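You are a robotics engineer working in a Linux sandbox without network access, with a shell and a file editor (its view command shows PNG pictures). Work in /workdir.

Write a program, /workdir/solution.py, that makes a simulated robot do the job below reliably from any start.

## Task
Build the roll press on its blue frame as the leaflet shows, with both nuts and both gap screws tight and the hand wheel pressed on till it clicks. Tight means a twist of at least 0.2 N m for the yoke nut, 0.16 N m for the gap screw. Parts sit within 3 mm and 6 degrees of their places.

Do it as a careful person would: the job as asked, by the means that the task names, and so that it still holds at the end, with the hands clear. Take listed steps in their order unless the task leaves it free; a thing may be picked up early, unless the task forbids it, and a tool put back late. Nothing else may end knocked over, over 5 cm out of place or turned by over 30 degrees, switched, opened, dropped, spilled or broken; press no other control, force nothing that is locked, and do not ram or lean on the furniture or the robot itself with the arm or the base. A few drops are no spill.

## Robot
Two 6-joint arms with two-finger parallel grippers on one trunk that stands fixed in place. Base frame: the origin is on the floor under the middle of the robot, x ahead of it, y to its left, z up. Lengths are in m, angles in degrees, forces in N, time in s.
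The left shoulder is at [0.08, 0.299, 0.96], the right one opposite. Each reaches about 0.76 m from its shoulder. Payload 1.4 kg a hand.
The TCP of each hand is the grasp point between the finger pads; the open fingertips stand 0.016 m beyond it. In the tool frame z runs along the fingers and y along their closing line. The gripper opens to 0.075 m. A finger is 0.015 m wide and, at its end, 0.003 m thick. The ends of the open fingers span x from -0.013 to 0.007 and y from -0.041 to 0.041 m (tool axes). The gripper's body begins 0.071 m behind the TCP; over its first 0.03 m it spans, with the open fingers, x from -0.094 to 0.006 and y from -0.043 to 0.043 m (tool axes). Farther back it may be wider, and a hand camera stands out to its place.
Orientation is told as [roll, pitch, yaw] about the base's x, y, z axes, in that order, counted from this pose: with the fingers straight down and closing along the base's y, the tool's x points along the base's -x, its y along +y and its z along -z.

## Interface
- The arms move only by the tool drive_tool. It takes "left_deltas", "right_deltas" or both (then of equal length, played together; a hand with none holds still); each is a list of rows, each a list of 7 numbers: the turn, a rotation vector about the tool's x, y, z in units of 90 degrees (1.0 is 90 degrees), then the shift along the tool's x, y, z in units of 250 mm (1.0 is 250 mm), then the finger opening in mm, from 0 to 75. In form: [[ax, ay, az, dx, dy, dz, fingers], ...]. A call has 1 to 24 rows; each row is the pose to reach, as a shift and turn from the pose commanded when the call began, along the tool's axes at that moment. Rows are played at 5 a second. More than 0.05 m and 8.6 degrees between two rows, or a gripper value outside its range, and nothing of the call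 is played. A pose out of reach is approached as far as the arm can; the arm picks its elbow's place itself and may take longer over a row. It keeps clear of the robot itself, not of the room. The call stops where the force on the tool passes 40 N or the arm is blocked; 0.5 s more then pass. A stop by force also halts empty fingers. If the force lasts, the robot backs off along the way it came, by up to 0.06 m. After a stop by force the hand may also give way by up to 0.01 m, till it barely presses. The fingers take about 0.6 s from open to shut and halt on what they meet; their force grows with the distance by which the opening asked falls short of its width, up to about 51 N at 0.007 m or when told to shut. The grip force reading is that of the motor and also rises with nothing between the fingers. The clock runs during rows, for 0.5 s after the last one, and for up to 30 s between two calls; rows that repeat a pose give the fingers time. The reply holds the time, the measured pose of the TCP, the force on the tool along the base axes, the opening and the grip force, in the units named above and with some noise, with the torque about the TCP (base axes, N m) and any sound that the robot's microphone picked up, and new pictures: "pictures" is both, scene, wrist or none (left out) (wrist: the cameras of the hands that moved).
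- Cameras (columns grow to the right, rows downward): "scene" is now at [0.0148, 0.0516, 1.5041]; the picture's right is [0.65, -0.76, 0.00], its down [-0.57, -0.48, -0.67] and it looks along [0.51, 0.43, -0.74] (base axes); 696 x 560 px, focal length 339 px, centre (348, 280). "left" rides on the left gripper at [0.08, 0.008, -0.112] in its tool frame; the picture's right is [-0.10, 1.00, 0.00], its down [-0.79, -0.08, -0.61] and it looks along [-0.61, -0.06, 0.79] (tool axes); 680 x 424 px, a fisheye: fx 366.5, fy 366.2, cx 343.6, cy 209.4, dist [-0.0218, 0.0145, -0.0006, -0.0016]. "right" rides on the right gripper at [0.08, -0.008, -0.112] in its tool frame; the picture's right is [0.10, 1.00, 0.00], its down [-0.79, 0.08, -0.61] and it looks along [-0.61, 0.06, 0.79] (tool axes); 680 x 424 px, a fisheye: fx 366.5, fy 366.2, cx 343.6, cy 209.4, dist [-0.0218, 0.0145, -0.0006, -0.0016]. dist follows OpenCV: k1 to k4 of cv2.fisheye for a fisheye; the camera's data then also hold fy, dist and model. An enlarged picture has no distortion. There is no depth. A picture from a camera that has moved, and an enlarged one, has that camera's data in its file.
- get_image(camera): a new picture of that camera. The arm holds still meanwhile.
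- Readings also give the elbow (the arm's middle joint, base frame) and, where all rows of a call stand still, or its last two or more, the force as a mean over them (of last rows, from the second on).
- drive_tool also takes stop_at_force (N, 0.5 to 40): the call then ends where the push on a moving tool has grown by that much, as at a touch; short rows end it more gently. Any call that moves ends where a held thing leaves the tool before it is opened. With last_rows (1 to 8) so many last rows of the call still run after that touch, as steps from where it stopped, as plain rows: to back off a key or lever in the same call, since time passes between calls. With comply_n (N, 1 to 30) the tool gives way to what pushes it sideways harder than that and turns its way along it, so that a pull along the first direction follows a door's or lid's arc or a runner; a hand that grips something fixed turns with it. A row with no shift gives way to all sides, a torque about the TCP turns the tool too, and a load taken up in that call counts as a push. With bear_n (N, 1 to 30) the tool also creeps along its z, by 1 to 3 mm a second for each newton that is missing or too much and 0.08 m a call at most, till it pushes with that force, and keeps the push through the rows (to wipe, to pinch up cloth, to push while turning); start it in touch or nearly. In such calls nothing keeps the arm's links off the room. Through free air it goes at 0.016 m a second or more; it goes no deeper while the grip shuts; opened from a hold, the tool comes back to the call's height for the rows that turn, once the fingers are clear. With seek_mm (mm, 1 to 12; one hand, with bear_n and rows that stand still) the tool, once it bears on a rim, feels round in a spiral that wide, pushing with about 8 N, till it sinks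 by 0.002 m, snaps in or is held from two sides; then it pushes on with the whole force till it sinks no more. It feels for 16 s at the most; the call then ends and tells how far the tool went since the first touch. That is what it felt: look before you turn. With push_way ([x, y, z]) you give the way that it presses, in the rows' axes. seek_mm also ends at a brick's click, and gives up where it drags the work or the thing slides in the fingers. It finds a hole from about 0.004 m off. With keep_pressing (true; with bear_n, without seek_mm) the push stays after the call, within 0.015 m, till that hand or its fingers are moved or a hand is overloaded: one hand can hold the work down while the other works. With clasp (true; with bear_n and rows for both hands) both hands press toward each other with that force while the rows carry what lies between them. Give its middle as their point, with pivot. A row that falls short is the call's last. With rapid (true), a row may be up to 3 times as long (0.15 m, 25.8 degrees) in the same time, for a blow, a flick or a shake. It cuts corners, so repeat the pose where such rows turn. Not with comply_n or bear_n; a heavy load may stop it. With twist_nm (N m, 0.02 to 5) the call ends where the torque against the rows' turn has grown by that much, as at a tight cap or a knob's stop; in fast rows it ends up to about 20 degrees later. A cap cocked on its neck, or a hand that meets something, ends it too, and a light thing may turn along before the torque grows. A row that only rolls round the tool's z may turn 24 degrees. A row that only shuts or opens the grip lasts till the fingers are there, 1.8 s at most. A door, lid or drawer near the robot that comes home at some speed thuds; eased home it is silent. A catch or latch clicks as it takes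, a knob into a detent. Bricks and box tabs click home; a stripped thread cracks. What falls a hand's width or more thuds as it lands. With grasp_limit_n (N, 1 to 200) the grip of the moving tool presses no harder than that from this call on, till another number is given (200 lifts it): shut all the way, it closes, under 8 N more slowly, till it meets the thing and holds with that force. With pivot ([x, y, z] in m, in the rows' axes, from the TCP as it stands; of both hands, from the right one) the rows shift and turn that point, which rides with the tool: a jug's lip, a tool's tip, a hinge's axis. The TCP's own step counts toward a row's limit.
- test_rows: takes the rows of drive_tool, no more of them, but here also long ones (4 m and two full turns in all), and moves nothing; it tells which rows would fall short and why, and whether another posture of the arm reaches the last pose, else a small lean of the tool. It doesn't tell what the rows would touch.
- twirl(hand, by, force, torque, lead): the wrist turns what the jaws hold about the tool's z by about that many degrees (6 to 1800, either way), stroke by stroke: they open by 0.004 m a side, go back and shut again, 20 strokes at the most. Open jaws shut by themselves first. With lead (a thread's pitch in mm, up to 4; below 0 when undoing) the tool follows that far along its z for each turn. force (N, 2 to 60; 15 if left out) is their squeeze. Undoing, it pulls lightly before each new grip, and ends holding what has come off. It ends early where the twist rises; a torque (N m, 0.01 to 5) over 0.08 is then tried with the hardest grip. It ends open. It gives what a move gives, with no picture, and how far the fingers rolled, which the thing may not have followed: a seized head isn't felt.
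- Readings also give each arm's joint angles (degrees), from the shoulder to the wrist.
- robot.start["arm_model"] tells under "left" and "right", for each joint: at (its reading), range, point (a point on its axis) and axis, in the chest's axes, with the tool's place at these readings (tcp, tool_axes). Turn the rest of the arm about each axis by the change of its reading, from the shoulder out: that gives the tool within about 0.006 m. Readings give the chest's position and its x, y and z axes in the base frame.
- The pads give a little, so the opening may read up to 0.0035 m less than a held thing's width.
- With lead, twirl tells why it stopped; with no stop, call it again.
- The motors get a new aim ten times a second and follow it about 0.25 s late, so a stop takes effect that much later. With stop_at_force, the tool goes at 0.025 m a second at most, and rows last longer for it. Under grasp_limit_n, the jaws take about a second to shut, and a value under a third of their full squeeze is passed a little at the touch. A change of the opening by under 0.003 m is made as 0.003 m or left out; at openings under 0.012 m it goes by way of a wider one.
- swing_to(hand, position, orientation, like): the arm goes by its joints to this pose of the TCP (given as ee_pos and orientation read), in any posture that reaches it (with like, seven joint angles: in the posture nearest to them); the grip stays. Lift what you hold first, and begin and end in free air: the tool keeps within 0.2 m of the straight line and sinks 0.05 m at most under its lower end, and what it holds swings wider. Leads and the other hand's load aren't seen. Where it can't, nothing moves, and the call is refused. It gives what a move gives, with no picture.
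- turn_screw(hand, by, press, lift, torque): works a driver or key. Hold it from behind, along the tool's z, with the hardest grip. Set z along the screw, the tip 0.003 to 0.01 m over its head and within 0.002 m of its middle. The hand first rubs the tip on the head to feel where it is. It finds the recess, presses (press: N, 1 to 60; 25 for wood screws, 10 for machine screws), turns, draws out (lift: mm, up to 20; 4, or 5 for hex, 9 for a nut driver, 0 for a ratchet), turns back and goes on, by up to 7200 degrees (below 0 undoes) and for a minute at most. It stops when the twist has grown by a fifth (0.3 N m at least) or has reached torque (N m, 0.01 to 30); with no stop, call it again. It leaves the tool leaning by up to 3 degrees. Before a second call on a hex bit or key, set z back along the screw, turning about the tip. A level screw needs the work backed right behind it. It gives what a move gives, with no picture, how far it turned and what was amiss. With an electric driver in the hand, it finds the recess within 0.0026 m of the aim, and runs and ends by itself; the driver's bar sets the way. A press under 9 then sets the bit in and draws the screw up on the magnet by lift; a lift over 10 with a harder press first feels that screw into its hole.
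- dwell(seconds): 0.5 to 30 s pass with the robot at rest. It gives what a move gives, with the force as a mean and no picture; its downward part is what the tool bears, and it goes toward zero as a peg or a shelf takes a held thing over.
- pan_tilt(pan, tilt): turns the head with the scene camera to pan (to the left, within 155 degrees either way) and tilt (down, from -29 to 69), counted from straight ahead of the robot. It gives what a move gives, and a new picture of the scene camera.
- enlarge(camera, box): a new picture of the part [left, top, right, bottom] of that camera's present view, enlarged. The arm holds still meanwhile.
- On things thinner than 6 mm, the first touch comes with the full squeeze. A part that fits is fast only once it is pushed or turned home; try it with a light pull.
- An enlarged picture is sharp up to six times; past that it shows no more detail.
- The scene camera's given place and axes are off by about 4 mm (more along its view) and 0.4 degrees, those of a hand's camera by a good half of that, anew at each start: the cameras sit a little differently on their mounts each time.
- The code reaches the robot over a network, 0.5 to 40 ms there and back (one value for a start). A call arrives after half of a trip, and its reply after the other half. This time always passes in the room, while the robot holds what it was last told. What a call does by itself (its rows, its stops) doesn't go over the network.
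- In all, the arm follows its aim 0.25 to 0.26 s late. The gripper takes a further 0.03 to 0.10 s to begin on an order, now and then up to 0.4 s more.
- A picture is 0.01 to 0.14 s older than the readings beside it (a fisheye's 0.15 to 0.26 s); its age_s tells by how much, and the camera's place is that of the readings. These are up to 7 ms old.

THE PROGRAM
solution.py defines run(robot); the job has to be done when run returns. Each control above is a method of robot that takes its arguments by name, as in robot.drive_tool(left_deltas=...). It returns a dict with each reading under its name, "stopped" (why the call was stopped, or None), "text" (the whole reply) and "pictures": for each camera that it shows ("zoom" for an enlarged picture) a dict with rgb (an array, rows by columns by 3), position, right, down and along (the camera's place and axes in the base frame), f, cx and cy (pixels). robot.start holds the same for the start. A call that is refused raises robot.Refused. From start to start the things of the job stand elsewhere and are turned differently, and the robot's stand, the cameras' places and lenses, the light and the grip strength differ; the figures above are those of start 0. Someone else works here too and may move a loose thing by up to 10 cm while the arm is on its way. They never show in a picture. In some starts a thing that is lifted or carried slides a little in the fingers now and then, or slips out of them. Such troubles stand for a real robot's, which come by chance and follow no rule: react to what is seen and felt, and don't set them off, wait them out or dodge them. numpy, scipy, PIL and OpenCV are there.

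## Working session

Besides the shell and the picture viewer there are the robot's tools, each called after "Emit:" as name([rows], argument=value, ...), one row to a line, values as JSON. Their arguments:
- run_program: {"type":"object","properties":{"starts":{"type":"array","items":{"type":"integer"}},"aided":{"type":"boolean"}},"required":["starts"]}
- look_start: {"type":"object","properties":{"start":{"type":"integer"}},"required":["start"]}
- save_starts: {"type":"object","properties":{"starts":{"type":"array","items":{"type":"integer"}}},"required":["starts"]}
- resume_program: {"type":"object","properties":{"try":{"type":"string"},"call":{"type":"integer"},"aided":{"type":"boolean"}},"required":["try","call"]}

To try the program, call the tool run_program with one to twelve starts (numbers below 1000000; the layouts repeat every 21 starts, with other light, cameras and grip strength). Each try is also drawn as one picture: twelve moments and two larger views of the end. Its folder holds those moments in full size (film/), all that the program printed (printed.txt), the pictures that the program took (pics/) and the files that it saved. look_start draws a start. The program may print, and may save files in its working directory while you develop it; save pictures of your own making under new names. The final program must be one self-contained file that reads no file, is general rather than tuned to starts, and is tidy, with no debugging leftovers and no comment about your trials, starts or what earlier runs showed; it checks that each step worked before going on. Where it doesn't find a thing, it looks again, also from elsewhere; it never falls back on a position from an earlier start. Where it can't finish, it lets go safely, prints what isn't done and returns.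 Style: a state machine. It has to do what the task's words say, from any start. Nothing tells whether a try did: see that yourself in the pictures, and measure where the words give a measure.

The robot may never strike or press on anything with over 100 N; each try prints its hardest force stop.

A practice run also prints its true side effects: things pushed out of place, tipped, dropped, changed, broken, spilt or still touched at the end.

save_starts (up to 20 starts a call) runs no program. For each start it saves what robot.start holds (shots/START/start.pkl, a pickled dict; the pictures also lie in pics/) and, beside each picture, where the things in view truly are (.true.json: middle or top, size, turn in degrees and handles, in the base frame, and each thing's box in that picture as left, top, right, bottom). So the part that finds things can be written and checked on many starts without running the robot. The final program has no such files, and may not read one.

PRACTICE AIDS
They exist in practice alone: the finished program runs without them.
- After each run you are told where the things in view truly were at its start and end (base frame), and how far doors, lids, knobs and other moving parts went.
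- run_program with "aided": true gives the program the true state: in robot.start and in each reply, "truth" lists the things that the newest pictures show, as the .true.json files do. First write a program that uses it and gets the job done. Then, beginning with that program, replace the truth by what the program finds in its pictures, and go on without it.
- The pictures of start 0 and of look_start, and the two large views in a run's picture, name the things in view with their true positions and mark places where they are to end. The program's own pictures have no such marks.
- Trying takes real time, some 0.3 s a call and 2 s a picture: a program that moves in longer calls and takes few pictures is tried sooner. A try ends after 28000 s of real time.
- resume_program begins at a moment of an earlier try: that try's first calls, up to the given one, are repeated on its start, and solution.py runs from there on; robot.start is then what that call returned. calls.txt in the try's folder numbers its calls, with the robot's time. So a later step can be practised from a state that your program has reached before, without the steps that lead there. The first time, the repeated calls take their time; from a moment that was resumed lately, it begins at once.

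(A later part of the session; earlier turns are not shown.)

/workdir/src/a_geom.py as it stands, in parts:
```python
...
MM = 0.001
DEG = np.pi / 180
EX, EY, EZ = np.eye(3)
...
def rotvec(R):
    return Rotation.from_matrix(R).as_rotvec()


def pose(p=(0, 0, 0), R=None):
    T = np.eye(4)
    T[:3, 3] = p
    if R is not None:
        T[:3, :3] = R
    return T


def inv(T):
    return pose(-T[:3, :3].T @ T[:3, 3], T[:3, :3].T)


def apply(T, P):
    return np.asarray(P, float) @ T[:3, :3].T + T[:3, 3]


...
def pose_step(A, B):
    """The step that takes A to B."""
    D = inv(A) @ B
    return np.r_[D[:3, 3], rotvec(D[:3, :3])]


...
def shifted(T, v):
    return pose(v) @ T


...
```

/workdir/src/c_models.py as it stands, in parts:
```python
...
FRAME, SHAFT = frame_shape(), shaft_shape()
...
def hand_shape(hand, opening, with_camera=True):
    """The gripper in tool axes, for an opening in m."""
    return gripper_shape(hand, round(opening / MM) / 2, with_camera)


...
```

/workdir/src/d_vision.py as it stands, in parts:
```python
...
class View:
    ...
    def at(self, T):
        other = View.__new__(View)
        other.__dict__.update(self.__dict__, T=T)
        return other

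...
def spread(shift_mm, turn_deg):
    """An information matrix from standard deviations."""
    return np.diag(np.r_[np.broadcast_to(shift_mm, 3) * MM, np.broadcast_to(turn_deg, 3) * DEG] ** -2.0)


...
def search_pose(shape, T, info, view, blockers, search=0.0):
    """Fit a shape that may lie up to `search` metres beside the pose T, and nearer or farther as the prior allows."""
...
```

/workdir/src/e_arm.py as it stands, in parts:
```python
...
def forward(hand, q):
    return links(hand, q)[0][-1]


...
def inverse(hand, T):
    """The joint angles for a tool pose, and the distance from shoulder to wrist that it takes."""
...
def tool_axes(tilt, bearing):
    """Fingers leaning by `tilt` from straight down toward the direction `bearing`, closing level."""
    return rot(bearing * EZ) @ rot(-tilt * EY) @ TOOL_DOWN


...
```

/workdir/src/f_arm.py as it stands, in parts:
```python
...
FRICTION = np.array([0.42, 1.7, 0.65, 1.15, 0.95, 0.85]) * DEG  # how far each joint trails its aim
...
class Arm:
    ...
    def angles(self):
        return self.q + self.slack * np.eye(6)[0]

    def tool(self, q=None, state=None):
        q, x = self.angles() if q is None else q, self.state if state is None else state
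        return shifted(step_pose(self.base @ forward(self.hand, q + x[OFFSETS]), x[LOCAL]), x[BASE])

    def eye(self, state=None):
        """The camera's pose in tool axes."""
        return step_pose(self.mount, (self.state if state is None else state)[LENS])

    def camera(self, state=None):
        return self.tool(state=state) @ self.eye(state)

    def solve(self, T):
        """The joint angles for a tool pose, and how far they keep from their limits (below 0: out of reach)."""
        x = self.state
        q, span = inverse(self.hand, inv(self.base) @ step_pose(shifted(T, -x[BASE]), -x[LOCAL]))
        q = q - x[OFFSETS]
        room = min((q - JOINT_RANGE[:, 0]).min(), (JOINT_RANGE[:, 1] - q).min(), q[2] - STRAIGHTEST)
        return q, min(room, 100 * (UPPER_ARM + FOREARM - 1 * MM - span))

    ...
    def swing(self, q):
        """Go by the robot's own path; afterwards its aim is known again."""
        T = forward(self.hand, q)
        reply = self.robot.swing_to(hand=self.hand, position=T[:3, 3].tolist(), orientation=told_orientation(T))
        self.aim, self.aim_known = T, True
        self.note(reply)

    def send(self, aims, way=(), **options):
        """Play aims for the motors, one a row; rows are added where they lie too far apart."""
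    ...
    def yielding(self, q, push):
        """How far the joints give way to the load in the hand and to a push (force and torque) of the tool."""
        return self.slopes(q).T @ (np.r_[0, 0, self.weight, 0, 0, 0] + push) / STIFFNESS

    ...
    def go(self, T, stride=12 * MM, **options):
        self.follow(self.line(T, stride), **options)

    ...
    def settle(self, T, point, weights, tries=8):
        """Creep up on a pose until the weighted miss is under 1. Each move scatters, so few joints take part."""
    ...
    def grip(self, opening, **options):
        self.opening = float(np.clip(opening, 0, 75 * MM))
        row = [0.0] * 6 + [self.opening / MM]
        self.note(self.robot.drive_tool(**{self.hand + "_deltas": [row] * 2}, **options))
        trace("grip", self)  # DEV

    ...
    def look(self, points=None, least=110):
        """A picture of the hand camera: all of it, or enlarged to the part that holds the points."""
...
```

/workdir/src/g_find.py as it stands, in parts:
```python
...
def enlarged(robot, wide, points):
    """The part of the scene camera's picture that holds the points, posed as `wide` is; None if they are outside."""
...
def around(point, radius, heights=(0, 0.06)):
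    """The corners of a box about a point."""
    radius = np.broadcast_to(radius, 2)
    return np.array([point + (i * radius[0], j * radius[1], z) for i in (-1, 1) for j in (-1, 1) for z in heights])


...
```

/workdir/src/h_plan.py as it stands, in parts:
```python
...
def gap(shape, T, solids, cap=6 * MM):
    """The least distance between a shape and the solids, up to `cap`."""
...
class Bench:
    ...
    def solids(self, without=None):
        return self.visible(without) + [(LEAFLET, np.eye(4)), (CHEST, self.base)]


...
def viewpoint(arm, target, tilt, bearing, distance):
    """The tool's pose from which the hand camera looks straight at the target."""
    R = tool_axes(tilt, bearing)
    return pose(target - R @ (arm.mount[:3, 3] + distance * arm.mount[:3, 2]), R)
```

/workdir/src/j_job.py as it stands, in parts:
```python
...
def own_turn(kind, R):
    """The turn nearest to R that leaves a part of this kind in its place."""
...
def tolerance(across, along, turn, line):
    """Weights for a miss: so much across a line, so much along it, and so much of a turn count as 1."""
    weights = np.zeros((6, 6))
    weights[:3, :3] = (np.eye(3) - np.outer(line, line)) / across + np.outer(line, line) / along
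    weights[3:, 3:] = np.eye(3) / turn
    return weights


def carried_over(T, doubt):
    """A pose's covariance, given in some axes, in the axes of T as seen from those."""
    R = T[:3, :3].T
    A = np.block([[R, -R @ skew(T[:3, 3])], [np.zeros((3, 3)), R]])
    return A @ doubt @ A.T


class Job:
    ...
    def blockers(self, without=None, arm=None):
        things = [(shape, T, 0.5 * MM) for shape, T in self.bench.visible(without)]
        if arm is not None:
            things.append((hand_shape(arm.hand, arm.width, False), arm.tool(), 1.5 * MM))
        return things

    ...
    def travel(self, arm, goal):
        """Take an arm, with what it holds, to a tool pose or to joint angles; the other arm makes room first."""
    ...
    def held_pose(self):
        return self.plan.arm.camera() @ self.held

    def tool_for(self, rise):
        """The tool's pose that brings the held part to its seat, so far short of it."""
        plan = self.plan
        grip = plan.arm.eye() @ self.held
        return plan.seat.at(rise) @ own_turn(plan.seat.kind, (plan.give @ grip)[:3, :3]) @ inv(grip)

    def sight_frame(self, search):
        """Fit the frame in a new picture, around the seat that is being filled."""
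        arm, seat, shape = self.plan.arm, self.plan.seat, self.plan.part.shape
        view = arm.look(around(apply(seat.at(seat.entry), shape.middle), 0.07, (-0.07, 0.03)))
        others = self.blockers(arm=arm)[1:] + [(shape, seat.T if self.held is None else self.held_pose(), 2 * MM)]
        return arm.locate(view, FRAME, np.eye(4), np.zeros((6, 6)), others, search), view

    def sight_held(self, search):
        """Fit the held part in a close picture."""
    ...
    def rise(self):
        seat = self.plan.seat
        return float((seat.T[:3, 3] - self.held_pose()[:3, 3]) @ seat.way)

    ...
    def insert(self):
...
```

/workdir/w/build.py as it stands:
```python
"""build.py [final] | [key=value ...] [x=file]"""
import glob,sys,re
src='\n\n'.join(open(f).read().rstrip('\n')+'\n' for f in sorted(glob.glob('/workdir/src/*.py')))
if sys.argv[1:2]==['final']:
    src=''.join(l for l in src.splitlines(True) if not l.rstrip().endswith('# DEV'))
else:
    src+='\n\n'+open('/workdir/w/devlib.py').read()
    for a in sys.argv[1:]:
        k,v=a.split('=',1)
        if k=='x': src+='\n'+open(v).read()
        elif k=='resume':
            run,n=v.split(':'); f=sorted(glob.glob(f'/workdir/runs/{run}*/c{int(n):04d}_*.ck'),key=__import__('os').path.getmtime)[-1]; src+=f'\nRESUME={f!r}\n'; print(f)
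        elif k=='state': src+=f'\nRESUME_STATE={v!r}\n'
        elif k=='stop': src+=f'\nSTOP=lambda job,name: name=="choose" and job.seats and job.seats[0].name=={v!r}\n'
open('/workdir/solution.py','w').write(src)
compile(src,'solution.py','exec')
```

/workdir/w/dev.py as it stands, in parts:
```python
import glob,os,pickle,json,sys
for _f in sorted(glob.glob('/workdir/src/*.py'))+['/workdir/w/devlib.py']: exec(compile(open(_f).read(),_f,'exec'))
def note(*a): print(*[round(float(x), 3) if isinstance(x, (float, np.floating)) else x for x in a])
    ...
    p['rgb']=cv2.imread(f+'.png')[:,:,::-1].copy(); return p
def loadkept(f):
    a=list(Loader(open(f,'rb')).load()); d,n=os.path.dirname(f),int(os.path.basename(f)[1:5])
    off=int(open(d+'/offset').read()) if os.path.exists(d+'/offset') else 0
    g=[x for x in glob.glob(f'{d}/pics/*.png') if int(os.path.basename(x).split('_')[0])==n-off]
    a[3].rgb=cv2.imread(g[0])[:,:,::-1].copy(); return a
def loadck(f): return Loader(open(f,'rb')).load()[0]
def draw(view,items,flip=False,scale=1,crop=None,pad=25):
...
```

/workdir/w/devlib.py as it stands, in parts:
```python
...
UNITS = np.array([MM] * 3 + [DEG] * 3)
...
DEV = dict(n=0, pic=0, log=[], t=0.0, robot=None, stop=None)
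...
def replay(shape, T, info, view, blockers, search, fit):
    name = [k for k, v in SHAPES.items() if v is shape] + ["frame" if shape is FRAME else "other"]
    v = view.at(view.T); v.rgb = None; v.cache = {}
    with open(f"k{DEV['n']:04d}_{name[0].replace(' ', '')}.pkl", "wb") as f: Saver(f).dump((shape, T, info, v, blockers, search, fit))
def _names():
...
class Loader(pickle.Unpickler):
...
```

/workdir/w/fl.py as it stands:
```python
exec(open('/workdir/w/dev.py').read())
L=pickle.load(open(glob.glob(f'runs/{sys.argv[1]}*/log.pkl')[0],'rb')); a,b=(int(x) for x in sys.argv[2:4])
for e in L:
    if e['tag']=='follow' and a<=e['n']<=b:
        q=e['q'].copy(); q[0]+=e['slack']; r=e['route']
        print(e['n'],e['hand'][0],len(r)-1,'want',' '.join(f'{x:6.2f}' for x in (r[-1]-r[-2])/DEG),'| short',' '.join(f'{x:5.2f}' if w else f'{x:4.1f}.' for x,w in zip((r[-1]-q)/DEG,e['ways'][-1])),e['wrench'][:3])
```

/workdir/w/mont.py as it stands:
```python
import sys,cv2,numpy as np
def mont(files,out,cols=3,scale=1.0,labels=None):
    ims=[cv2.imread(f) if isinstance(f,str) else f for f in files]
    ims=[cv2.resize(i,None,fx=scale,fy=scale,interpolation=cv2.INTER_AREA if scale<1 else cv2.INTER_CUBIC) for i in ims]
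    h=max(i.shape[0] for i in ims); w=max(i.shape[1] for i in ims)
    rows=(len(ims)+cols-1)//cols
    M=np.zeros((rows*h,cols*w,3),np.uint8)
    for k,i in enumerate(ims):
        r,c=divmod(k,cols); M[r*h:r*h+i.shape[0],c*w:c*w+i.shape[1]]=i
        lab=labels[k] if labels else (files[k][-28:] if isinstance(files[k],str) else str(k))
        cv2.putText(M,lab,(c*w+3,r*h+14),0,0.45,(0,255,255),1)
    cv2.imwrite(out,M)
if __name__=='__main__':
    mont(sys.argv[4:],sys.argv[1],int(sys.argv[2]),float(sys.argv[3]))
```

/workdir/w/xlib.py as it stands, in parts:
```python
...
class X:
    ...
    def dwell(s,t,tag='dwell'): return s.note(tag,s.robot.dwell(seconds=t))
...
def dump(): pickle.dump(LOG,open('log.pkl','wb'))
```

View /workdir/w/leaf.png

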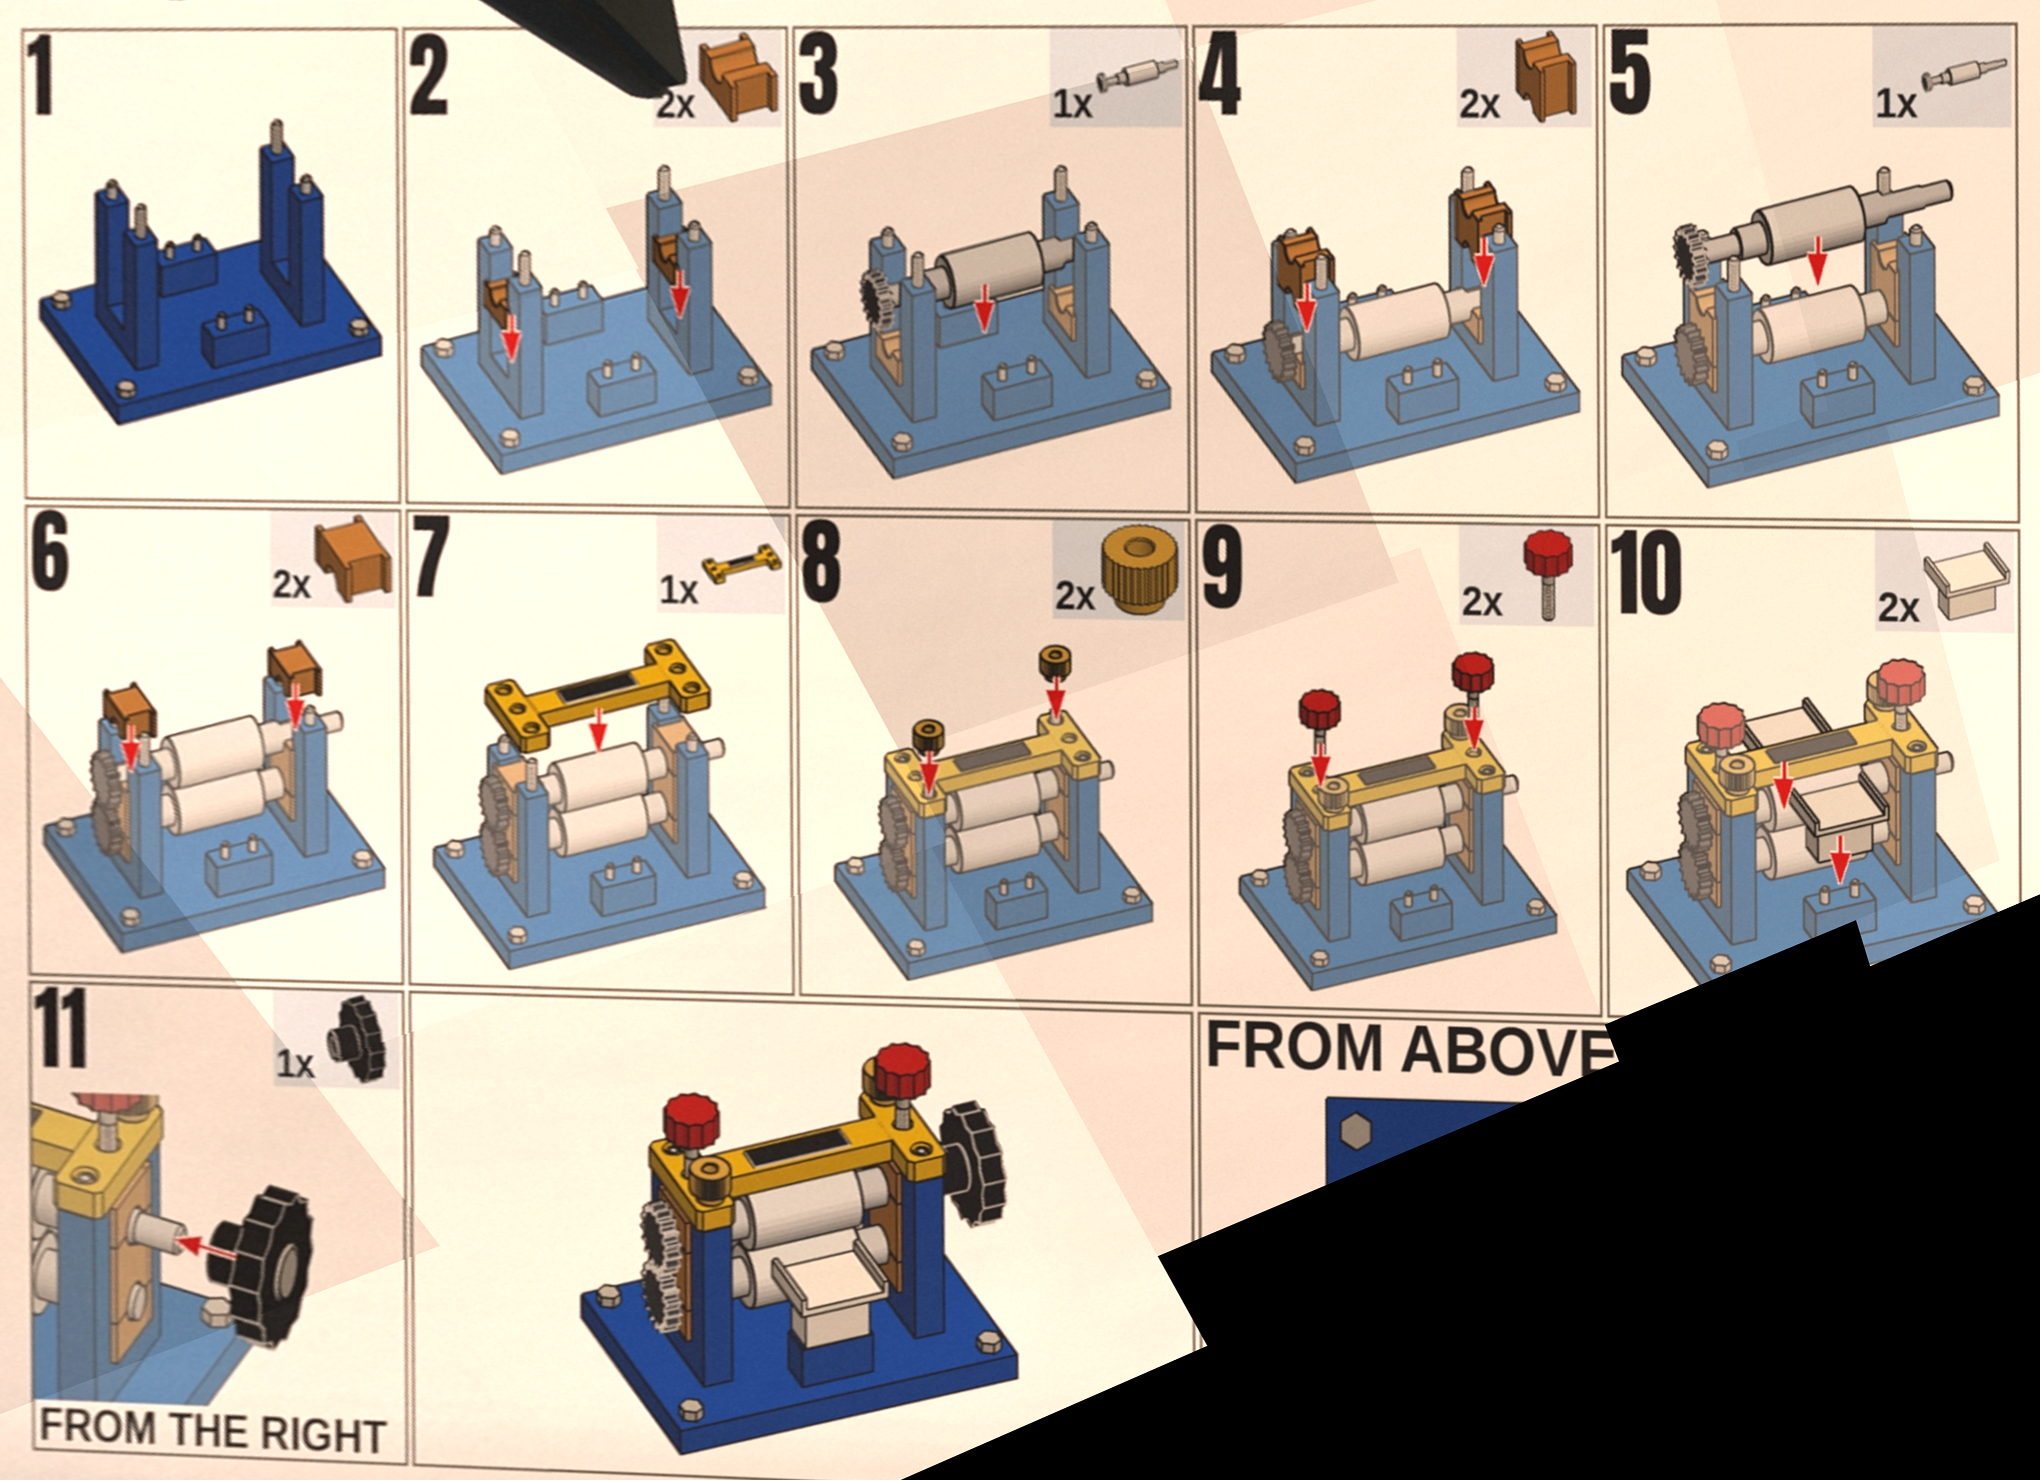

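```bash
cd /workdir && export OMP_NUM_THREADS=1 && python3 - <<'E'
import re
s=open('w/devlib.py').read()
s=s.replace('''    v = view.at(view.T); v.rgb = None; v.cache = {}
''','''    v = view.at(view.T); v.rgb = cv2.imencode(".jpg", view.rgb, [cv2.IMWRITE_JPEG_QUALITY, 96, cv2.IMWRITE_JPEG_SAMPLING_FACTOR, cv2.IMWRITE_JPEG_SAMPLING_FACTOR_444])[1]; v.cache = {}
''')
open('w/devlib.py','w').write(s)
s=open('w/dev.py').read()
a=s.index('def loadkept'); b=s.index('def loadck')
s=s[:a]+'''def loadkept(f):
    a=list(Loader(open(f,'rb')).load()); a[3].rgb=cv2.imdecode(a[3].rgb,1); return a
'''+s[b:]
open('w/dev.py','w').write(s)
E
sed -n 20,75p runs/016_start6/notes.txt | cut -c1-170; python3 w/fl.py 016_start6 36 66
```

```text
[13 4s] found lower roll [-0.07  0.21  0.03] -16 0.53
[14 4s] shaft 0.42
[14 4s] found lower roll [-0.15  0.26  0.03] 164 0.36
[15 4s] shaft 0.0
[15 4s] == calibrate left lower half
[18 33s]   locate 0.75 [ 18.96 -29.58  39.73  -5.47  -5.22   1.66] chi 9.2
[20 36s]   locate 0.74 [-1.15 -5.44 -1.24 -0.51 -0.58 -0.09] chi 6.7
[22 40s]   locate 0.76 [ 5.58 -1.61  3.11 -0.35 -1.5  -0.2 ] chi 17.3
[24 44s]   locate 0.79 [-9.56  4.79  5.03 -0.05 -0.24  0.41] chi 17.6
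[29 59s]   locate 0.78 [-0.74 -7.72  2.26  0.86  0.8  -0.97] chi 0.6
[31 62s]   locate 0.85 [-4.63  7.1  -0.53 -0.04  0.22  0.5 ] chi 22.7
[33 66s]   locate 0.77 [ 1.41  6.08  0.    0.65 -0.11 -0.09] chi 12.4
[35 70s]   locate 0.77 [ 3.06  3.79  0.97 -0.14 -0.08  0.17] chi 6.2
[35 70s] == choose left lower half
[35 70s] plan left lower half left 2.0 [-0.01  0.    0.02] [ 0.5   0.   -0.87] 0.033
[35 70s] == pick left lower half
[40 85s]   locate 0.62 [-1.19 -0.71 -2.62  0.07  0.2   0.12] chi 6.2
[40 85s] part lower half 0.62 [-1.17 -0.4  -0.39  0.06  0.15  0.12]
[42 87s]   locate 0.62 [-1.83  0.04 -1.47  0.02  0.2  -0.22] chi 5.1
[42 87s] part lower half 0.62 [-1.77  0.34 -0.37  0.01  0.17 -0.22]
[44 90s]   settled 2 0.73 [-0.67  0.79  0.25  0.21 -0.24 -0.07]
[45 91s] width 24.6 25.2
[46 93s] == carry left lower half
[48 96s]   locate 0.77 [-2.22  1.18 -1.02  0.21 -0.07 -0.1 ] chi 5.4
[49 96s] held 0.68 [ 0.75 -0.61 -0.3  -0.   -0.05 -0.41]
[52 101s]   settled 2 1.11 [ 0.8  -0.36  2.83 -0.15 -0.87  0.12]
[52 101s] == insert left lower half
[54 102s]   locate 0.74 [ 0.67  0.84 -0.63  0.03 -0.09  0.14] chi 6.4
[59 108s]   settled 5 0.73 [-0.09 -0.2   0.42  0.16  0.33 -0.46]
[60 109s] dive 1.641 [ 0.    0.04  0.21 -0.11  0.01 -0.01] [-1.3   1.19 -2.41] [  0.23  66.2  106.64]
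[61 111s] dive -2.394 [ 0.    0.51  0.13 -0.09 -0.03 -0.04] [-1.1 -0.  -0.6] [ -0.41  66.37 102.61]
[62 112s] dive -4.708 [ 0.    0.73  0.2  -0.15  0.01 -0.06] [-1.6  -0.01 -0.6 ] [ -0.84  66.73 100.29]
[62 112s] == lower left lower half
[63 114s] lowered 30.537 32.5 [ 0.4  0.3 -1.6]
[64 114s]   locate 0.36 [-0.05  0.41  0.05  0.04 -0.02  0.06] chi 0.7
[64 114s] inslot [-1.67  0.21 30.45  0.16  0.33 -0.18]
[64 114s] == release left lower half
[67 119s]   locate 0.78 [-0.73  0.76 -1.78  0.13  0.05  0.01] chi 8.1
[67 119s] check left lower half 0.54 [-0.09 -0.08 -0.62  0.46 -0.16  0.33]
[67 119s] == choose right lower half
[67 119s] plan right lower half right 1.8 [-0.01  0.    0.02] [ 0.57  0.   -0.82] 0.02
[67 119s] == pick right lower half
[72 135s]   locate 0.77 [ 3.4   0.68 -1.27 -0.05  0.08 -0.48] chi 2.4
[72 135s] part lower half 0.77 [ 2.77  0.5  -0.21 -0.01  0.06 -0.47]
[75 139s]   locate 0.54 [-2.96  2.75  0.22  0.05  0.21  0.34] chi 1.9
[75 139s] part lower half 0.54 [-2.44  2.47  0.08  0.03  0.17  0.33]
[76 140s]   settled 1 0.83 [-0.45  0.83  0.79  0.05  0.06  0.23]
[77 141s] width 24.6 25.2
[78 143s] STOPPED drive_tool stopped in row 6 (right hand): the held thing left the tool; the commanded pose is now the measured one
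[78 143s] == carry right lower half
[81 148s]   locate 0.74 [-3.15  2.51 -1.14 -0.1   0.05  0.34] chi 16.1
[82 148s] held 0.01 [ 0.09 -1.01 -0.09 -0.01  0.01  0.01]
[83 150s]   settled 1 0.81 [-0.94  0.18  0.43  0.04  0.02  0.16]
[83 150s] == insert right lower half
[89 156s]   settled 4 0.41 [-0.12 -0.13 -0.38 -0.24  0.24  0.12]
[90 157s] dive -4.428 [0.   0.84 0.01 0.03 0.04 0.01] [ 0.3  0.4 -0.5] [ -0.88 -66.53 100.57]
37 r 28 want  -1.74  -0.19  -0.31   0.87   0.04   0.01 | short -0.29  0.57 -1.00  0.22 -0.32 -0.48 [-0.1  1.7  0.2]
39 l 25 want  -0.00   1.38   0.79  -2.17  -0.00  -0.00 | short -0.07 -0.30  0.00  0.02 -0.01  0.04 [ 0.5 -0.1 -0.5]
41 l 4 want   0.01   1.46   0.30  -1.76  -0.00   0.07 | short  0.01 -0.03  0.21 -0.26 -0.0. -0.01 [-0.2 -0.4  0.1]
43 l 1 want   0.00   0.27   0.00   0.14  -0.38  -0.09 | short  0.0. -0.06 -0.1. -0.32 -0.17 -0.09 [-0.2  0.2  0.7]
44 l 1 want   0.00  -0.08   0.00  -0.37  -0.15   0.00 | short  0.0. -0.08  0.0.  0.27  0.11 -0.0. [ 1.   0.  -0.7]
46 l 4 want   0.00  -1.28  -0.54   1.82   0.00   0.00 | short  0.0. -0.10 -0.94  0.28  0.0.  0.1. [-0.1  0.6 -1.2]
47 l 10 want  -0.05   0.07   2.18  -2.27  -0.03  -0.06 | short  0.00 -0.33 -0.60  0.38  0.07 -0.12 [-2.3   0.79 -2.21]
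50 l 1 want   0.00  -0.31   0.48   0.00   0.15   0.23 | short  0.0. -0.49 -0.01 -0.3.  0.12 -0.03 [-0.2  1.5 -0.6]
51 l 1 want   0.00  -0.49   0.00  -0.34   0.13   0.00 | short  0.0. -0.50 -0.3. -0.01  0.05 -0.0. [ 0.7 -0.3 -1.4]
52 l 1 want   0.00  -0.64   0.00  -0.28   0.00  -0.18 | short  0.0. -0.24 -0.1. -0.01 -0.0.  0.00 [ 1.41 -0.4  -1.8 ]
53 l 2 want   0.05  -0.23   2.32  -2.51   0.15   0.04 | short  0.05  0.02 -0.56  0.37  0.13  0.01 [ 0.6 -0.8 -0.6]
55 l 1 want   0.00   0.00   0.00  -0.45   0.23   0.00 | short  0.0. -0.1. -0.4.  0.18 -0.15  0.0. [ 0.6 -0.5 -1.4]
56 l 1 want   0.00  -0.17  -0.19   0.00  -0.15   0.00 | short  0.0. -0.11 -0.27  0.0.  0.02 -0.0. [-0.3 -0.  -1.2]
57 l 1 want   0.00  -0.11  -0.26   0.00   0.00  -0.10 | short  0.0. -0.09 -0.24  0.0.  0.0. -0.10 [ 0.8  0.5 -1.4]
58 l 1 want   0.00  -0.10  -0.22   0.00   0.00  -0.17 | short  0.0.  0.02 -0.17  0.1.  0.1.  0.14 [-0.4  0.3 -1.8]
59 l 1 want   0.00  -0.06   0.00   0.00   0.22   0.74 | short  0.0. -0.15  0.2. -0.1. -0.08 -0.04 [ 0.4 -0.5 -1.3]
60 l 1 want   0.00   0.75   0.00   0.00   0.00   0.00 | short  0.0.  0.71 -0.2.  0.1. -0.0.  0.0. [-1.3   1.19 -2.41]
61 l 1 want   0.00   0.71   0.00   0.00   0.00   0.00 | short  0.0.  0.23  0.1. -0.0.  0.0.  0.0. [-1.1 -0.  -0.6]
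62 l 1 want   0.00   0.38   0.00   0.00   0.00   0.00 | short  0.0.  0.17 -0.1.  0.1. -0.0.  0.0. [-1.6  -0.01 -0.6 ]
63 l 7 want  -0.00   0.33   0.67  -1.07  -0.03  -0.06 | short -0.0.  0.02 -0.10 -0.26  0.05  0.12 [ 0.4  0.3 -1.6]
66 l 7 want  -0.01  -0.08  -2.22   2.25   0.02   0.02 | short -0.0.  0.91 -0.78  0.54  0.09  0.03 [-3.    1.29 -1.01]
```

```bash
cd /workdir && export OMP_NUM_THREADS=1 && cat > w/x20.py <<'E'
def EXPERIMENT(job):
    plan=job.plan; arm,seat=plan.arm,plan.seat
    mouth=seat.at(seat.entry)[:3,3]
    def where(): return (pose_step(seat.at(seat.entry),job.held_pose()@inv(own_turn(seat.kind,job.held_pose()[:3,:3])))/UNITS)
    for k,(dx,dy) in enumerate([(2.5,0),(0,2.5),(-2.5,-2),(2,-2)]):
        T=shifted(job.tool_for(seat.entry+6*MM),np.array([dx,dy,0])*MM)
        arm.go(T); arm.settle(T,mouth,tolerance(.8*MM,2*MM,1.5*DEG,EZ),5)
        note('above',where(),arm.wrench[:3])
        arm.go(shifted(T,-8*MM*EZ),free=False)
        note('touch',where(),arm.wrench[:3])
        way=arm.tool()[:3,:3].T@-EZ
        t0=DEV['t']
        r=job.robot.drive_tool(**{arm.hand+'_deltas':[[0.0]*7]*2},bear_n=5,seek_mm=4,push_way=way.tolist())
        arm.note(r); arm.aim_known=False
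        note(r['text'][:400] if k==0 else r['stopped']); note('after',where(),arm.wrench[:3],DEV['t']-t0)
        arm.aim=forward(arm.hand,arm.q) if r['stopped'] else arm.aim
        if not r['stopped']: break
        arm.go(shifted(arm.tool(),(seat.entry+12*MM-job.rise())*EZ),free=False)
        job.sight_held(3*MM)
E
python3 w/build.py resume=016_start6:52 x=w/x20.py
```

```text
/workdir/runs/016_start6/c0052_insert.ck
```

Emit:
resume_program(try="016_start6", call=52)

```text
start 6: the program ran to its end; ended at 126 s after 6 calls; force stops 0; side effects: cal low1 is still touched; picture: runs/017_start6/film.png
truly, at the start (base frame, m): 
truly, at the end (base frame, m):
```

```bash
cd /workdir && cat runs/017_start6/notes.txt | cut -c1-900; tail -8 runs/017_start6/calls.txt
```

```text
[56 106s]   settled 3 0.53 [-0.02  0.14  0.42  0.18  0.63  0.21]
[56 106s] above [ 2.45 -0.13  5.61 -0.18 -0.63 -0.21] [ 1.2 -0.4 -0.4]
[57 107s] touch [ 0.7   0.55  0.1   0.1   0.19 -0.  ] [-0.5  1.1 -1.3]
[58 126s] t: 125.7
left_ee_pos: [0.5885, 0.0637, 0.885]
left_orientation: [-8.5, -36.9, 4.3]
left_ft_force: [-5.6, 1.0, 4.7]
left_mean force: [-3.29, 0.68, 4.34]
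left_ft_torque: [0.06, -0.02, -0.01]
left_grip_width: 0.0246
left_finger_force: 57.1
left_joint angles: [25.1, 48.3, 0.0, 63.0, 31.9, 99.4, 23.4]
left_elbow: [0.257, 0.208, 1.1359]
right_ee_pos: [0.0745, -0.6359, 0.971]
right_orientation: [-0.1, -1
[58 126s] after [ 6.78 -1.16 -5.51 -0.6  -1.24 -0.81] [-5.61  0.99  4.68] 18.7
51 99.6 s drive_tool
52 100.8 s drive_tool
53 102.5 s drive_tool
54 103.6 s drive_tool
55 104.8 s drive_tool
56 105.9 s drive_tool
57 107.0 s drive_tool
58 125.7 s drive_tool
```

```bash
cd /workdir && ls runs/017_start6 runs/017_start6/film; cat runs/017_start6/printed.txt | head
```

```text
runs/017_start6:
calls.txt
film
film.png
log.pkl
notes.txt
printed.txt
solution.py

runs/017_start6/film:
00_0s.png
01_5s.png
02_33s.png
03_40s.png
04_48s.png
05_62s.png
06_70s.png
07_85s.png
08_91s.png
09_97s.png
10_126s.png
11_126s.png
```

View /workdir/runs/017_start6/film.png

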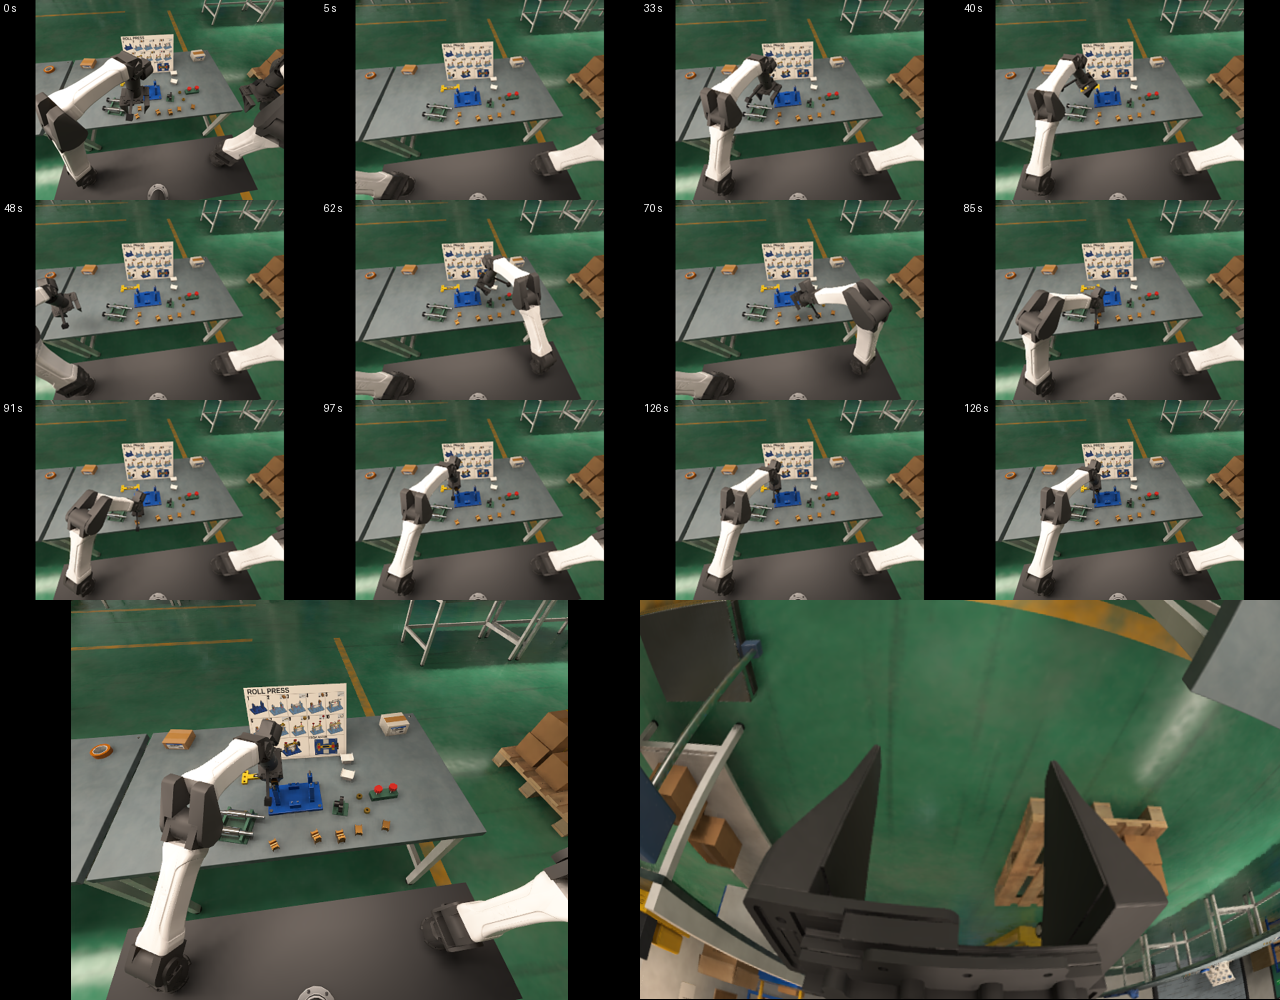

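```bash
cd /workdir && export OMP_NUM_THREADS=1 && cat >> w/devlib.py <<'E'
def snap(job, arm=None, at=None, r=0.05, tag=""):
    """Save close pictures of a spot from the scene camera and the hand camera."""
    at = job.plan.seat.at(job.plan.seat.entry)[:3, 3] if at is None else np.asarray(at, float)
    job.wide.rgb = np.zeros((560, 696, 3), np.uint8) if job.wide.rgb is None else job.wide.rgb
    v = enlarged(job.robot, job.wide, around(at, r, (-r, r)))
    if v is not None: cv2.imwrite(f"s{DEV['n']:04d}_scene{tag}.jpg", v.rgb[:, :, ::-1])
    if arm is not None:
        v = arm.look(around(at, 0.6 * r, (-0.6 * r, 0.6 * r)), 70); cv2.imwrite(f"s{DEV['n']:04d}_hand{tag}.jpg", v.rgb[::-1, ::-1, ::-1])
def brief(r):
    return " | ".join(l for l in r["text"].splitlines() if not l.startswith(("left_", "right_", "t:", "chest", "head ")))[:500]
E
cat > w/snaps.py <<'E'
"""snaps.py run [cols] [scale] [pattern]"""
import sys,glob,cv2
sys.path.insert(0,'/workdir/w')
from mont import mont
pat=sys.argv[4] if len(sys.argv)>4 else ''
fs=sorted(f for p in pat.split(',') for f in glob.glob(f'/workdir/runs/{sys.argv[1]}*/s*{p}*.jpg'))
ims=[cv2.imread(f) for f in fs]; ims=[cv2.resize(i,None,fx=600/max(i.shape),fy=600/max(i.shape),interpolation=cv2.INTER_AREA) for i in ims]
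mont(ims,'/workdir/w/m1.png',int(sys.argv[2]) if len(sys.argv)>2 else 4,float(sys.argv[3]) if len(sys.argv)>3 else .6,[f.split('/')[-2][9:]+' '+f.split('/')[-1][1:-4] for f in fs])
E
cat > w/x20.py <<'E'
def EXPERIMENT(job):
    plan=job.plan; arm,seat=plan.arm,plan.seat
    mouth=seat.at(seat.entry)[:3,3]
    def where(): return (pose_step(seat.at(seat.entry),job.held_pose()@inv(own_turn(seat.kind,job.held_pose()[:3,:3])))/UNITS)
    for k,(dx,dy) in enumerate([(2.5,0),(0,2.5),(-2.5,-2)]):
        T=shifted(job.tool_for(seat.entry+6*MM),np.array([dx,dy,0])*MM)
        arm.go(T); arm.settle(T,mouth,tolerance(.8*MM,2*MM,1.5*DEG,EZ),5)
        note('above',where(),arm.wrench[:3])
        arm.go(shifted(T,-8*MM*EZ),free=False)
        note('touch',where(),arm.wrench[:3])
        way=arm.tool()[:3,:3].T@-EZ
        t0=DEV['t']
        r=job.robot.drive_tool(**{arm.hand+'_deltas':[[0.0]*7]*2},bear_n=5,seek_mm=4,push_way=way.tolist())
        arm.note(r); arm.aim_known=False
        note(brief(r)); note('after',where(),arm.wrench[:3],DEV['t']-t0)
        snap(job,arm); job.sight_frame(0); job.sight_held(4*MM); note('seen',where())
        arm.swing(arm.q); note('swung',where(),arm.wrench[:3])
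        arm.go(shifted(arm.tool(),(seat.entry+12*MM-job.rise())*EZ),free=False)
        job.sight_frame(3*MM); job.sight_held(3*MM)
E
python3 w/build.py resume=016_start6:52 x=w/x20.py
```

```text
/workdir/runs/016_start6/c0052_insert.ck
```

Emit:
resume_program(try="016_start6", call=52)

```text
start 6: the program ran to its end; ended at 179 s after 42 calls; force stops 0; side effects: cal low1 is still touched; picture: runs/018_start6/film.png
truly, at the start (base frame, m): 
truly, at the end (base frame, m):
```

```bash
cd /workdir && cat runs/018_start6/notes.txt | cut -c1-600; python3 w/snaps.py 018 6 .5
```

```text
[58 108s]   settled 4 0.52 [ 0.25 -0.01  0.09  0.16  0.58  0.18]
[58 108s] above [ 2.19  0.02  5.94 -0.16 -0.58 -0.18] [-0.1  0.3 -1.8]
[59 109s] touch [ 1.42  0.14  0.59 -0.14 -0.17  0.15] [-0.6  0.9 -0.8]
[60 128s] left joints allow a turn about the tool's z of: [140.0, -90.0] | the left tool went since the first touch: [-0.0001, 0.0003, 0.0]
[60 128s] after [ 6.46 -0.88 -5.26 -0.65 -1.29 -1.11] [-6.62  2.29  3.98] 18.9
[63 128s]   locate 0.31 [0.6  0.66 0.28 0.08 0.01 0.11] chi 2.6
[64 128s] held 0.79 [ 1.45 -0.1  -0.62 -0.02 -0.1   0.37]
[64 128s] seen [ 7.49 -1.54 -6.11 -0.73 -1.4  -0.81]
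[65 129s] swung [ 8.1  -1.87 -3.45 -0.7  -1.46 -1.01] [-1.41 -0.2   3.8 ]
[67 131s]   locate 0.73 [ 0.52  0.96 -0.62  0.06 -0.05  0.08] chi 7.8
[68 131s] held 0.69 [ 0.06 -0.   -0.06  0.05  0.02  0.03]
[72 136s]   settled 3 0.71 [-0.19 -0.03 -1.07  0.21  0.58 -0.  ]
[72 136s] above [ 0.13  2.56  7.06 -0.21 -0.58  0.  ] [ 1.  -0.4 -1.1]
[73 137s] touch [-0.31  2.2   4.03 -0.27 -0.39 -0.06] [-0.7  0.6 -1.7]
[74 148s] STOPPED drive_tool stopped in row 2 (left hand): it sank and bears again, or is held from two sides; the commanded pose is now the measured one
[74 148s] left joints allow a turn about the tool's z of: [140.0, -90.0] | the left tool went since the first touch: [-0.0015, -0.0007, -0.0591] | stopped in row 2 (left hand): it sank and bears again, or is held from two sides; the commanded pose is now the measured one
[74 148s] after [  0.47   1.26 -64.09   0.37   0.93  -0.  ] [-1.9 -0.5  2. ] 10.8
[77 148s]   locate 0.39 [ 0.53  0.65  0.11 -0.02 -0.01  0.08] chi 2.2
[78 148s] held 0.57 [ 0.02  0.03  0.06 -0.08 -0.14 -0.06]
[78 148s] seen [  0.07   0.68 -64.1    0.3    0.77  -0.11]
[79 149s] swung [ -0.09   0.68 -63.91   0.29   0.8   -0.12] [-0.9  0.7  0.2]
[81 152s]   locate 0.73 [ 0.44  0.7  -1.02  0.06 -0.08  0.11] chi 3.7
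[82 152s] held 0.68 [-0.   -0.04 -0.06  0.05  0.13  0.04]
[84 155s]   settled 1 0.28 [-0.09  0.02 -0.42  0.15 -0.15  0.08]
[84 155s] above [-2.4  -2.    6.43 -0.15  0.15 -0.08] [-0.3 -0.1 -0.8]
[85 156s] touch [-2.49 -1.21  1.1   0.07  0.16  0.2 ] [-0.3 -0.5 -0.2]
[86 175s] left joints allow a turn about the tool's z of: [140.0, -90.0] | the left tool went since the first touch: [0.0, 0.0003, -0.0003]
[86 175s] after [ 6.93 -4.75 -5.66 -0.92 -2.7  -0.16] [-4.42  2.5   4.08] 19.3
[89 175s]   locate 0.32 [ 0.15  0.12 -0.15 -0.04 -0.02 -0.01] chi 0.3
[90 175s] held 0.72 [-0.15  0.    0.07 -0.02 -0.02 -0.11]
[90 175s] seen [ 6.69 -4.9  -5.48 -0.92 -2.71 -0.27]
[91 176s] swung [ 7.01 -5.11 -2.81 -0.95 -2.78 -0.32] [-0.91  0.7   4.1 ]
[93 178s]   locate 0.77 [ 0.2   0.34 -0.02 -0.   -0.06  0.04] chi 1.1
[94 178s] held 0.71 [ 0.12 -0.01 -0.06 -0.01  0.01  0.05]
```

View /workdir/w/m1.png

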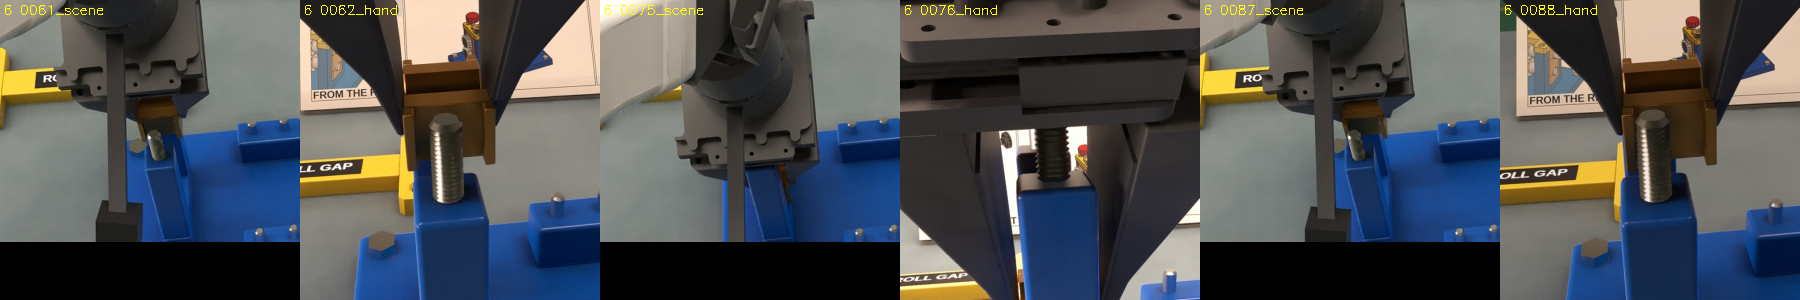

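```bash
cd /workdir && export OMP_NUM_THREADS=1 && cat > w/t21.py <<'E'
exec(open('/workdir/w/dev.py').read())
for n in (63,67,77,89):
    shape,T,info,v,bl,search,fit=loadkept(f'runs/018_start6/k{n:04d}_frame.pkl')
    f=search_pose(shape,T,carried_over(inv(v.T),np.eye(6)*0)*0+spread(5,1.5),v,bl,10*MM)
    cam=inv(f.T)@v.T
    part=np.array([0,.066,.11])
    print(n,round(fit.share,2),round(f.share,2),'true-read at part',(apply(inv(f.T),part)-part)/MM,'turn',rotvec(f.T[:3,:3].T)/DEG)
E
python3 w/t21.py; cat w/xlib.py | head -40; ls runs/013_start1 | head -30
```

```text
63 0.31 0.81 true-read at part [ 0.5  -1.82  5.03] turn [-0.08  0.23 -0.14]
67 0.73 0.75 true-read at part [ 0.18 -0.96  0.98] turn [ 0.03  0.38 -0.19]
77 0.39 0.79 true-read at part [ 1.65 -1.72  3.54] turn [ 0.08  0.34 -0.38]
89 0.32 0.82 true-read at part [ 1.61 -0.9   4.61] turn [ 0.03  0.22 -0.23]
import pickle
LOG=[]
class X:
    def __init__(s,robot,hand): s.robot=robot; s.hand=hand; s.cmd=None; s.g=75
    def note(s,tag,r,**k):
        s.r=r; s.T=read_pose(r,s.hand)
        LOG.append(dict(tag=tag,hand=s.hand,cmd=s.cmd.copy(),T=s.T,r={a:b for a,b in r.items() if a!='pictures'},**k)); return r
    def swing(s,T,tag='swing'):
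        r=s.robot.swing_to(hand=s.hand,position=T[:3,3].tolist(),orientation=told_orientation(T)); s.cmd=T.copy(); return s.note(tag,r)
    def go(s,T,tag='go',g=None,step=.02,hold=0,**k):
        if g is not None: s.g=g
        d=pose_step(s.cmd,T); n=int(max(norm(d[:3])/step,norm(d[3:])/(6*DEG)))+1
        rows=[]
        for i in list(range(1,n+1))+[n]*hold:
            e=d*i/n; rows.append([*(e[3:]/(90*DEG)),*(e[:3]/.25),s.g])
        r=s.robot.drive_tool(**{s.hand+'_deltas':[[float(x) for x in w] for w in rows]},**k); s.cmd=T.copy(); return s.note(tag,r)
    def dwell(s,t,tag='dwell'): return s.note(tag,s.robot.dwell(seconds=t))
    def zoom(s,name,box):
        r=s.robot.enlarge(camera=s.hand,box=[int(b) for b in box]); save(name,r); s.note('pic',r,name=name) if s.hand+'_ee_pos' in r else LOG.append(dict(tag='pic',hand=s.hand,name=name,cmd=s.cmd.copy(),T=s.T,r=LOG[-1]['r']))
    def full(s,name):
        r=s.robot.get_image(camera=s.hand); save(name,r,s.hand); LOG.append(dict(tag='pic',hand=s.hand,name=name,cmd=s.cmd.copy(),T=s.T,r=LOG[-1]['r'])); return r
def save(name,r,cam='zoom'):
    cv2.imwrite(name+'.png',r['pictures'][cam]['rgb'][:,:,::-1])
    p=r['pictures'][cam]; pickle.dump({k:v for k,v in p.items() if k!='rgb'},open(name+'.pkl','wb'))
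def dump(): pickle.dump(LOG,open('log.pkl','wb'))
cal_left0.pkl
cal_left0.png
cal_left1.pkl
cal_left1.png
cal_left2.pkl
cal_left2.png
cal_right0.pkl
cal_right0.png
cal_right1.pkl
cal_right1.png
cal_right2.pkl
cal_right2.png
calls.txt
calz_left0.pkl
calz_left0.png
calz_left1.pkl
calz_left1.png
calz_left2.pkl
calz_left2.png
calz_right0.pkl
calz_right0.png
calz_right1.pkl
calz_right1.png
calz_right2.pkl
calz_right2.png
film
film.png
log.pkl
pics
printed.txt
```

```bash
cd /workdir && export OMP_NUM_THREADS=1 && cat > w/x21.py <<'E'
def EXPERIMENT(job):
    arm=job.arms[0]; D=[]
    def rec(tag,pic=False,**k):
        e=dict(tag=tag,q=arm.q.copy(),slack=arm.slack,aim=inverse(arm.hand,arm.aim)[0],wrench=arm.wrench.copy(),tool=arm.tool(),**k)
        if pic:
            v=arm.look(around(np.zeros(3),0.11,(0,0.12)))
            f=search_pose(FRAME,np.eye(4),spread(6,1.5),v,job.blockers(arm=arm)[-1:],14*MM)
            e.update(cam=inv(f.T)@v.T,info=f.info,share=f.share,fitT=f.T,read=v.T)
        D.append(e); pickle.dump(dict(D=D,base=arm.base,mount=arm.mount,state=arm.state,hand=arm.hand),open('sysid.pkl','wb'))
    # small steps
    T=pose((0,.066,.2),tool_axes(30*DEG,0)); job.travel(arm,T)
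    for way in (-EZ,EZ):
        arm.go(shifted(arm.tool(),25*MM*way))
        q=arm.angles(); dq=arm.solve(shifted(arm.tool(),MM*way))[0]-q
        lead=np.sign(dq)*FRICTION*(np.abs(dq)>.02*DEG)
        for k in range(30):
            arm.send([q+lead+dq*(0.3*k-2)]); rec('creep')
    # views
    rng=np.random.default_rng(1); n=0
    while n<22:
        T=viewpoint(arm,np.array([0,0,.06]),rng.uniform(-5,50)*DEG,rng.uniform(-70,25)*DEG,rng.uniform(.2,.42))
        if arm.solve(T)[1]<8*DEG or gap(hand_shape(arm.hand,.075),T,job.bench.solids(),.03)<.025 or T[2,3]<.09: continue
        job.travel(arm,T); arm.robot.dwell(seconds=.5); arm.grip(.075); rec('view',True); n+=1
    # press on the base plate
    arm.grip(0)
    for tilt,x,y in ((30,-.062,.04),):
        T=pose((x,y,.0123),tool_axes(tilt*DEG,-10*DEG))@pose((0,0,-.016))
        job.travel(arm,shifted(T,.06*EZ)); arm.go(shifted(T,.01*EZ)); rec('press',True)
        q=arm.solve(T)[0]
        for F in (0,2,4,7,10,15,20,25,15,10,5,0,-4):
            arm.send([q+arm.yielding(q,np.r_[0,0,-F-4,0,0,0])]*4); rec('press',True,F=F)
        arm.go(shifted(T,.06*EZ))
E
python3 w/build.py resume=016_start6:35 x=w/x21.py
```

```text
/workdir/runs/016_start6/c0035_pick.ck
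```

Emit:
resume_program(try="016_start6", call=35)

```text
start 6: the program ran to its end; ended at 279 s after 185 calls; force stops 0; side effects: none; picture: runs/019_start6/film.png
truly, at the start (base frame, m): 
truly, at the end (base frame, m):
```

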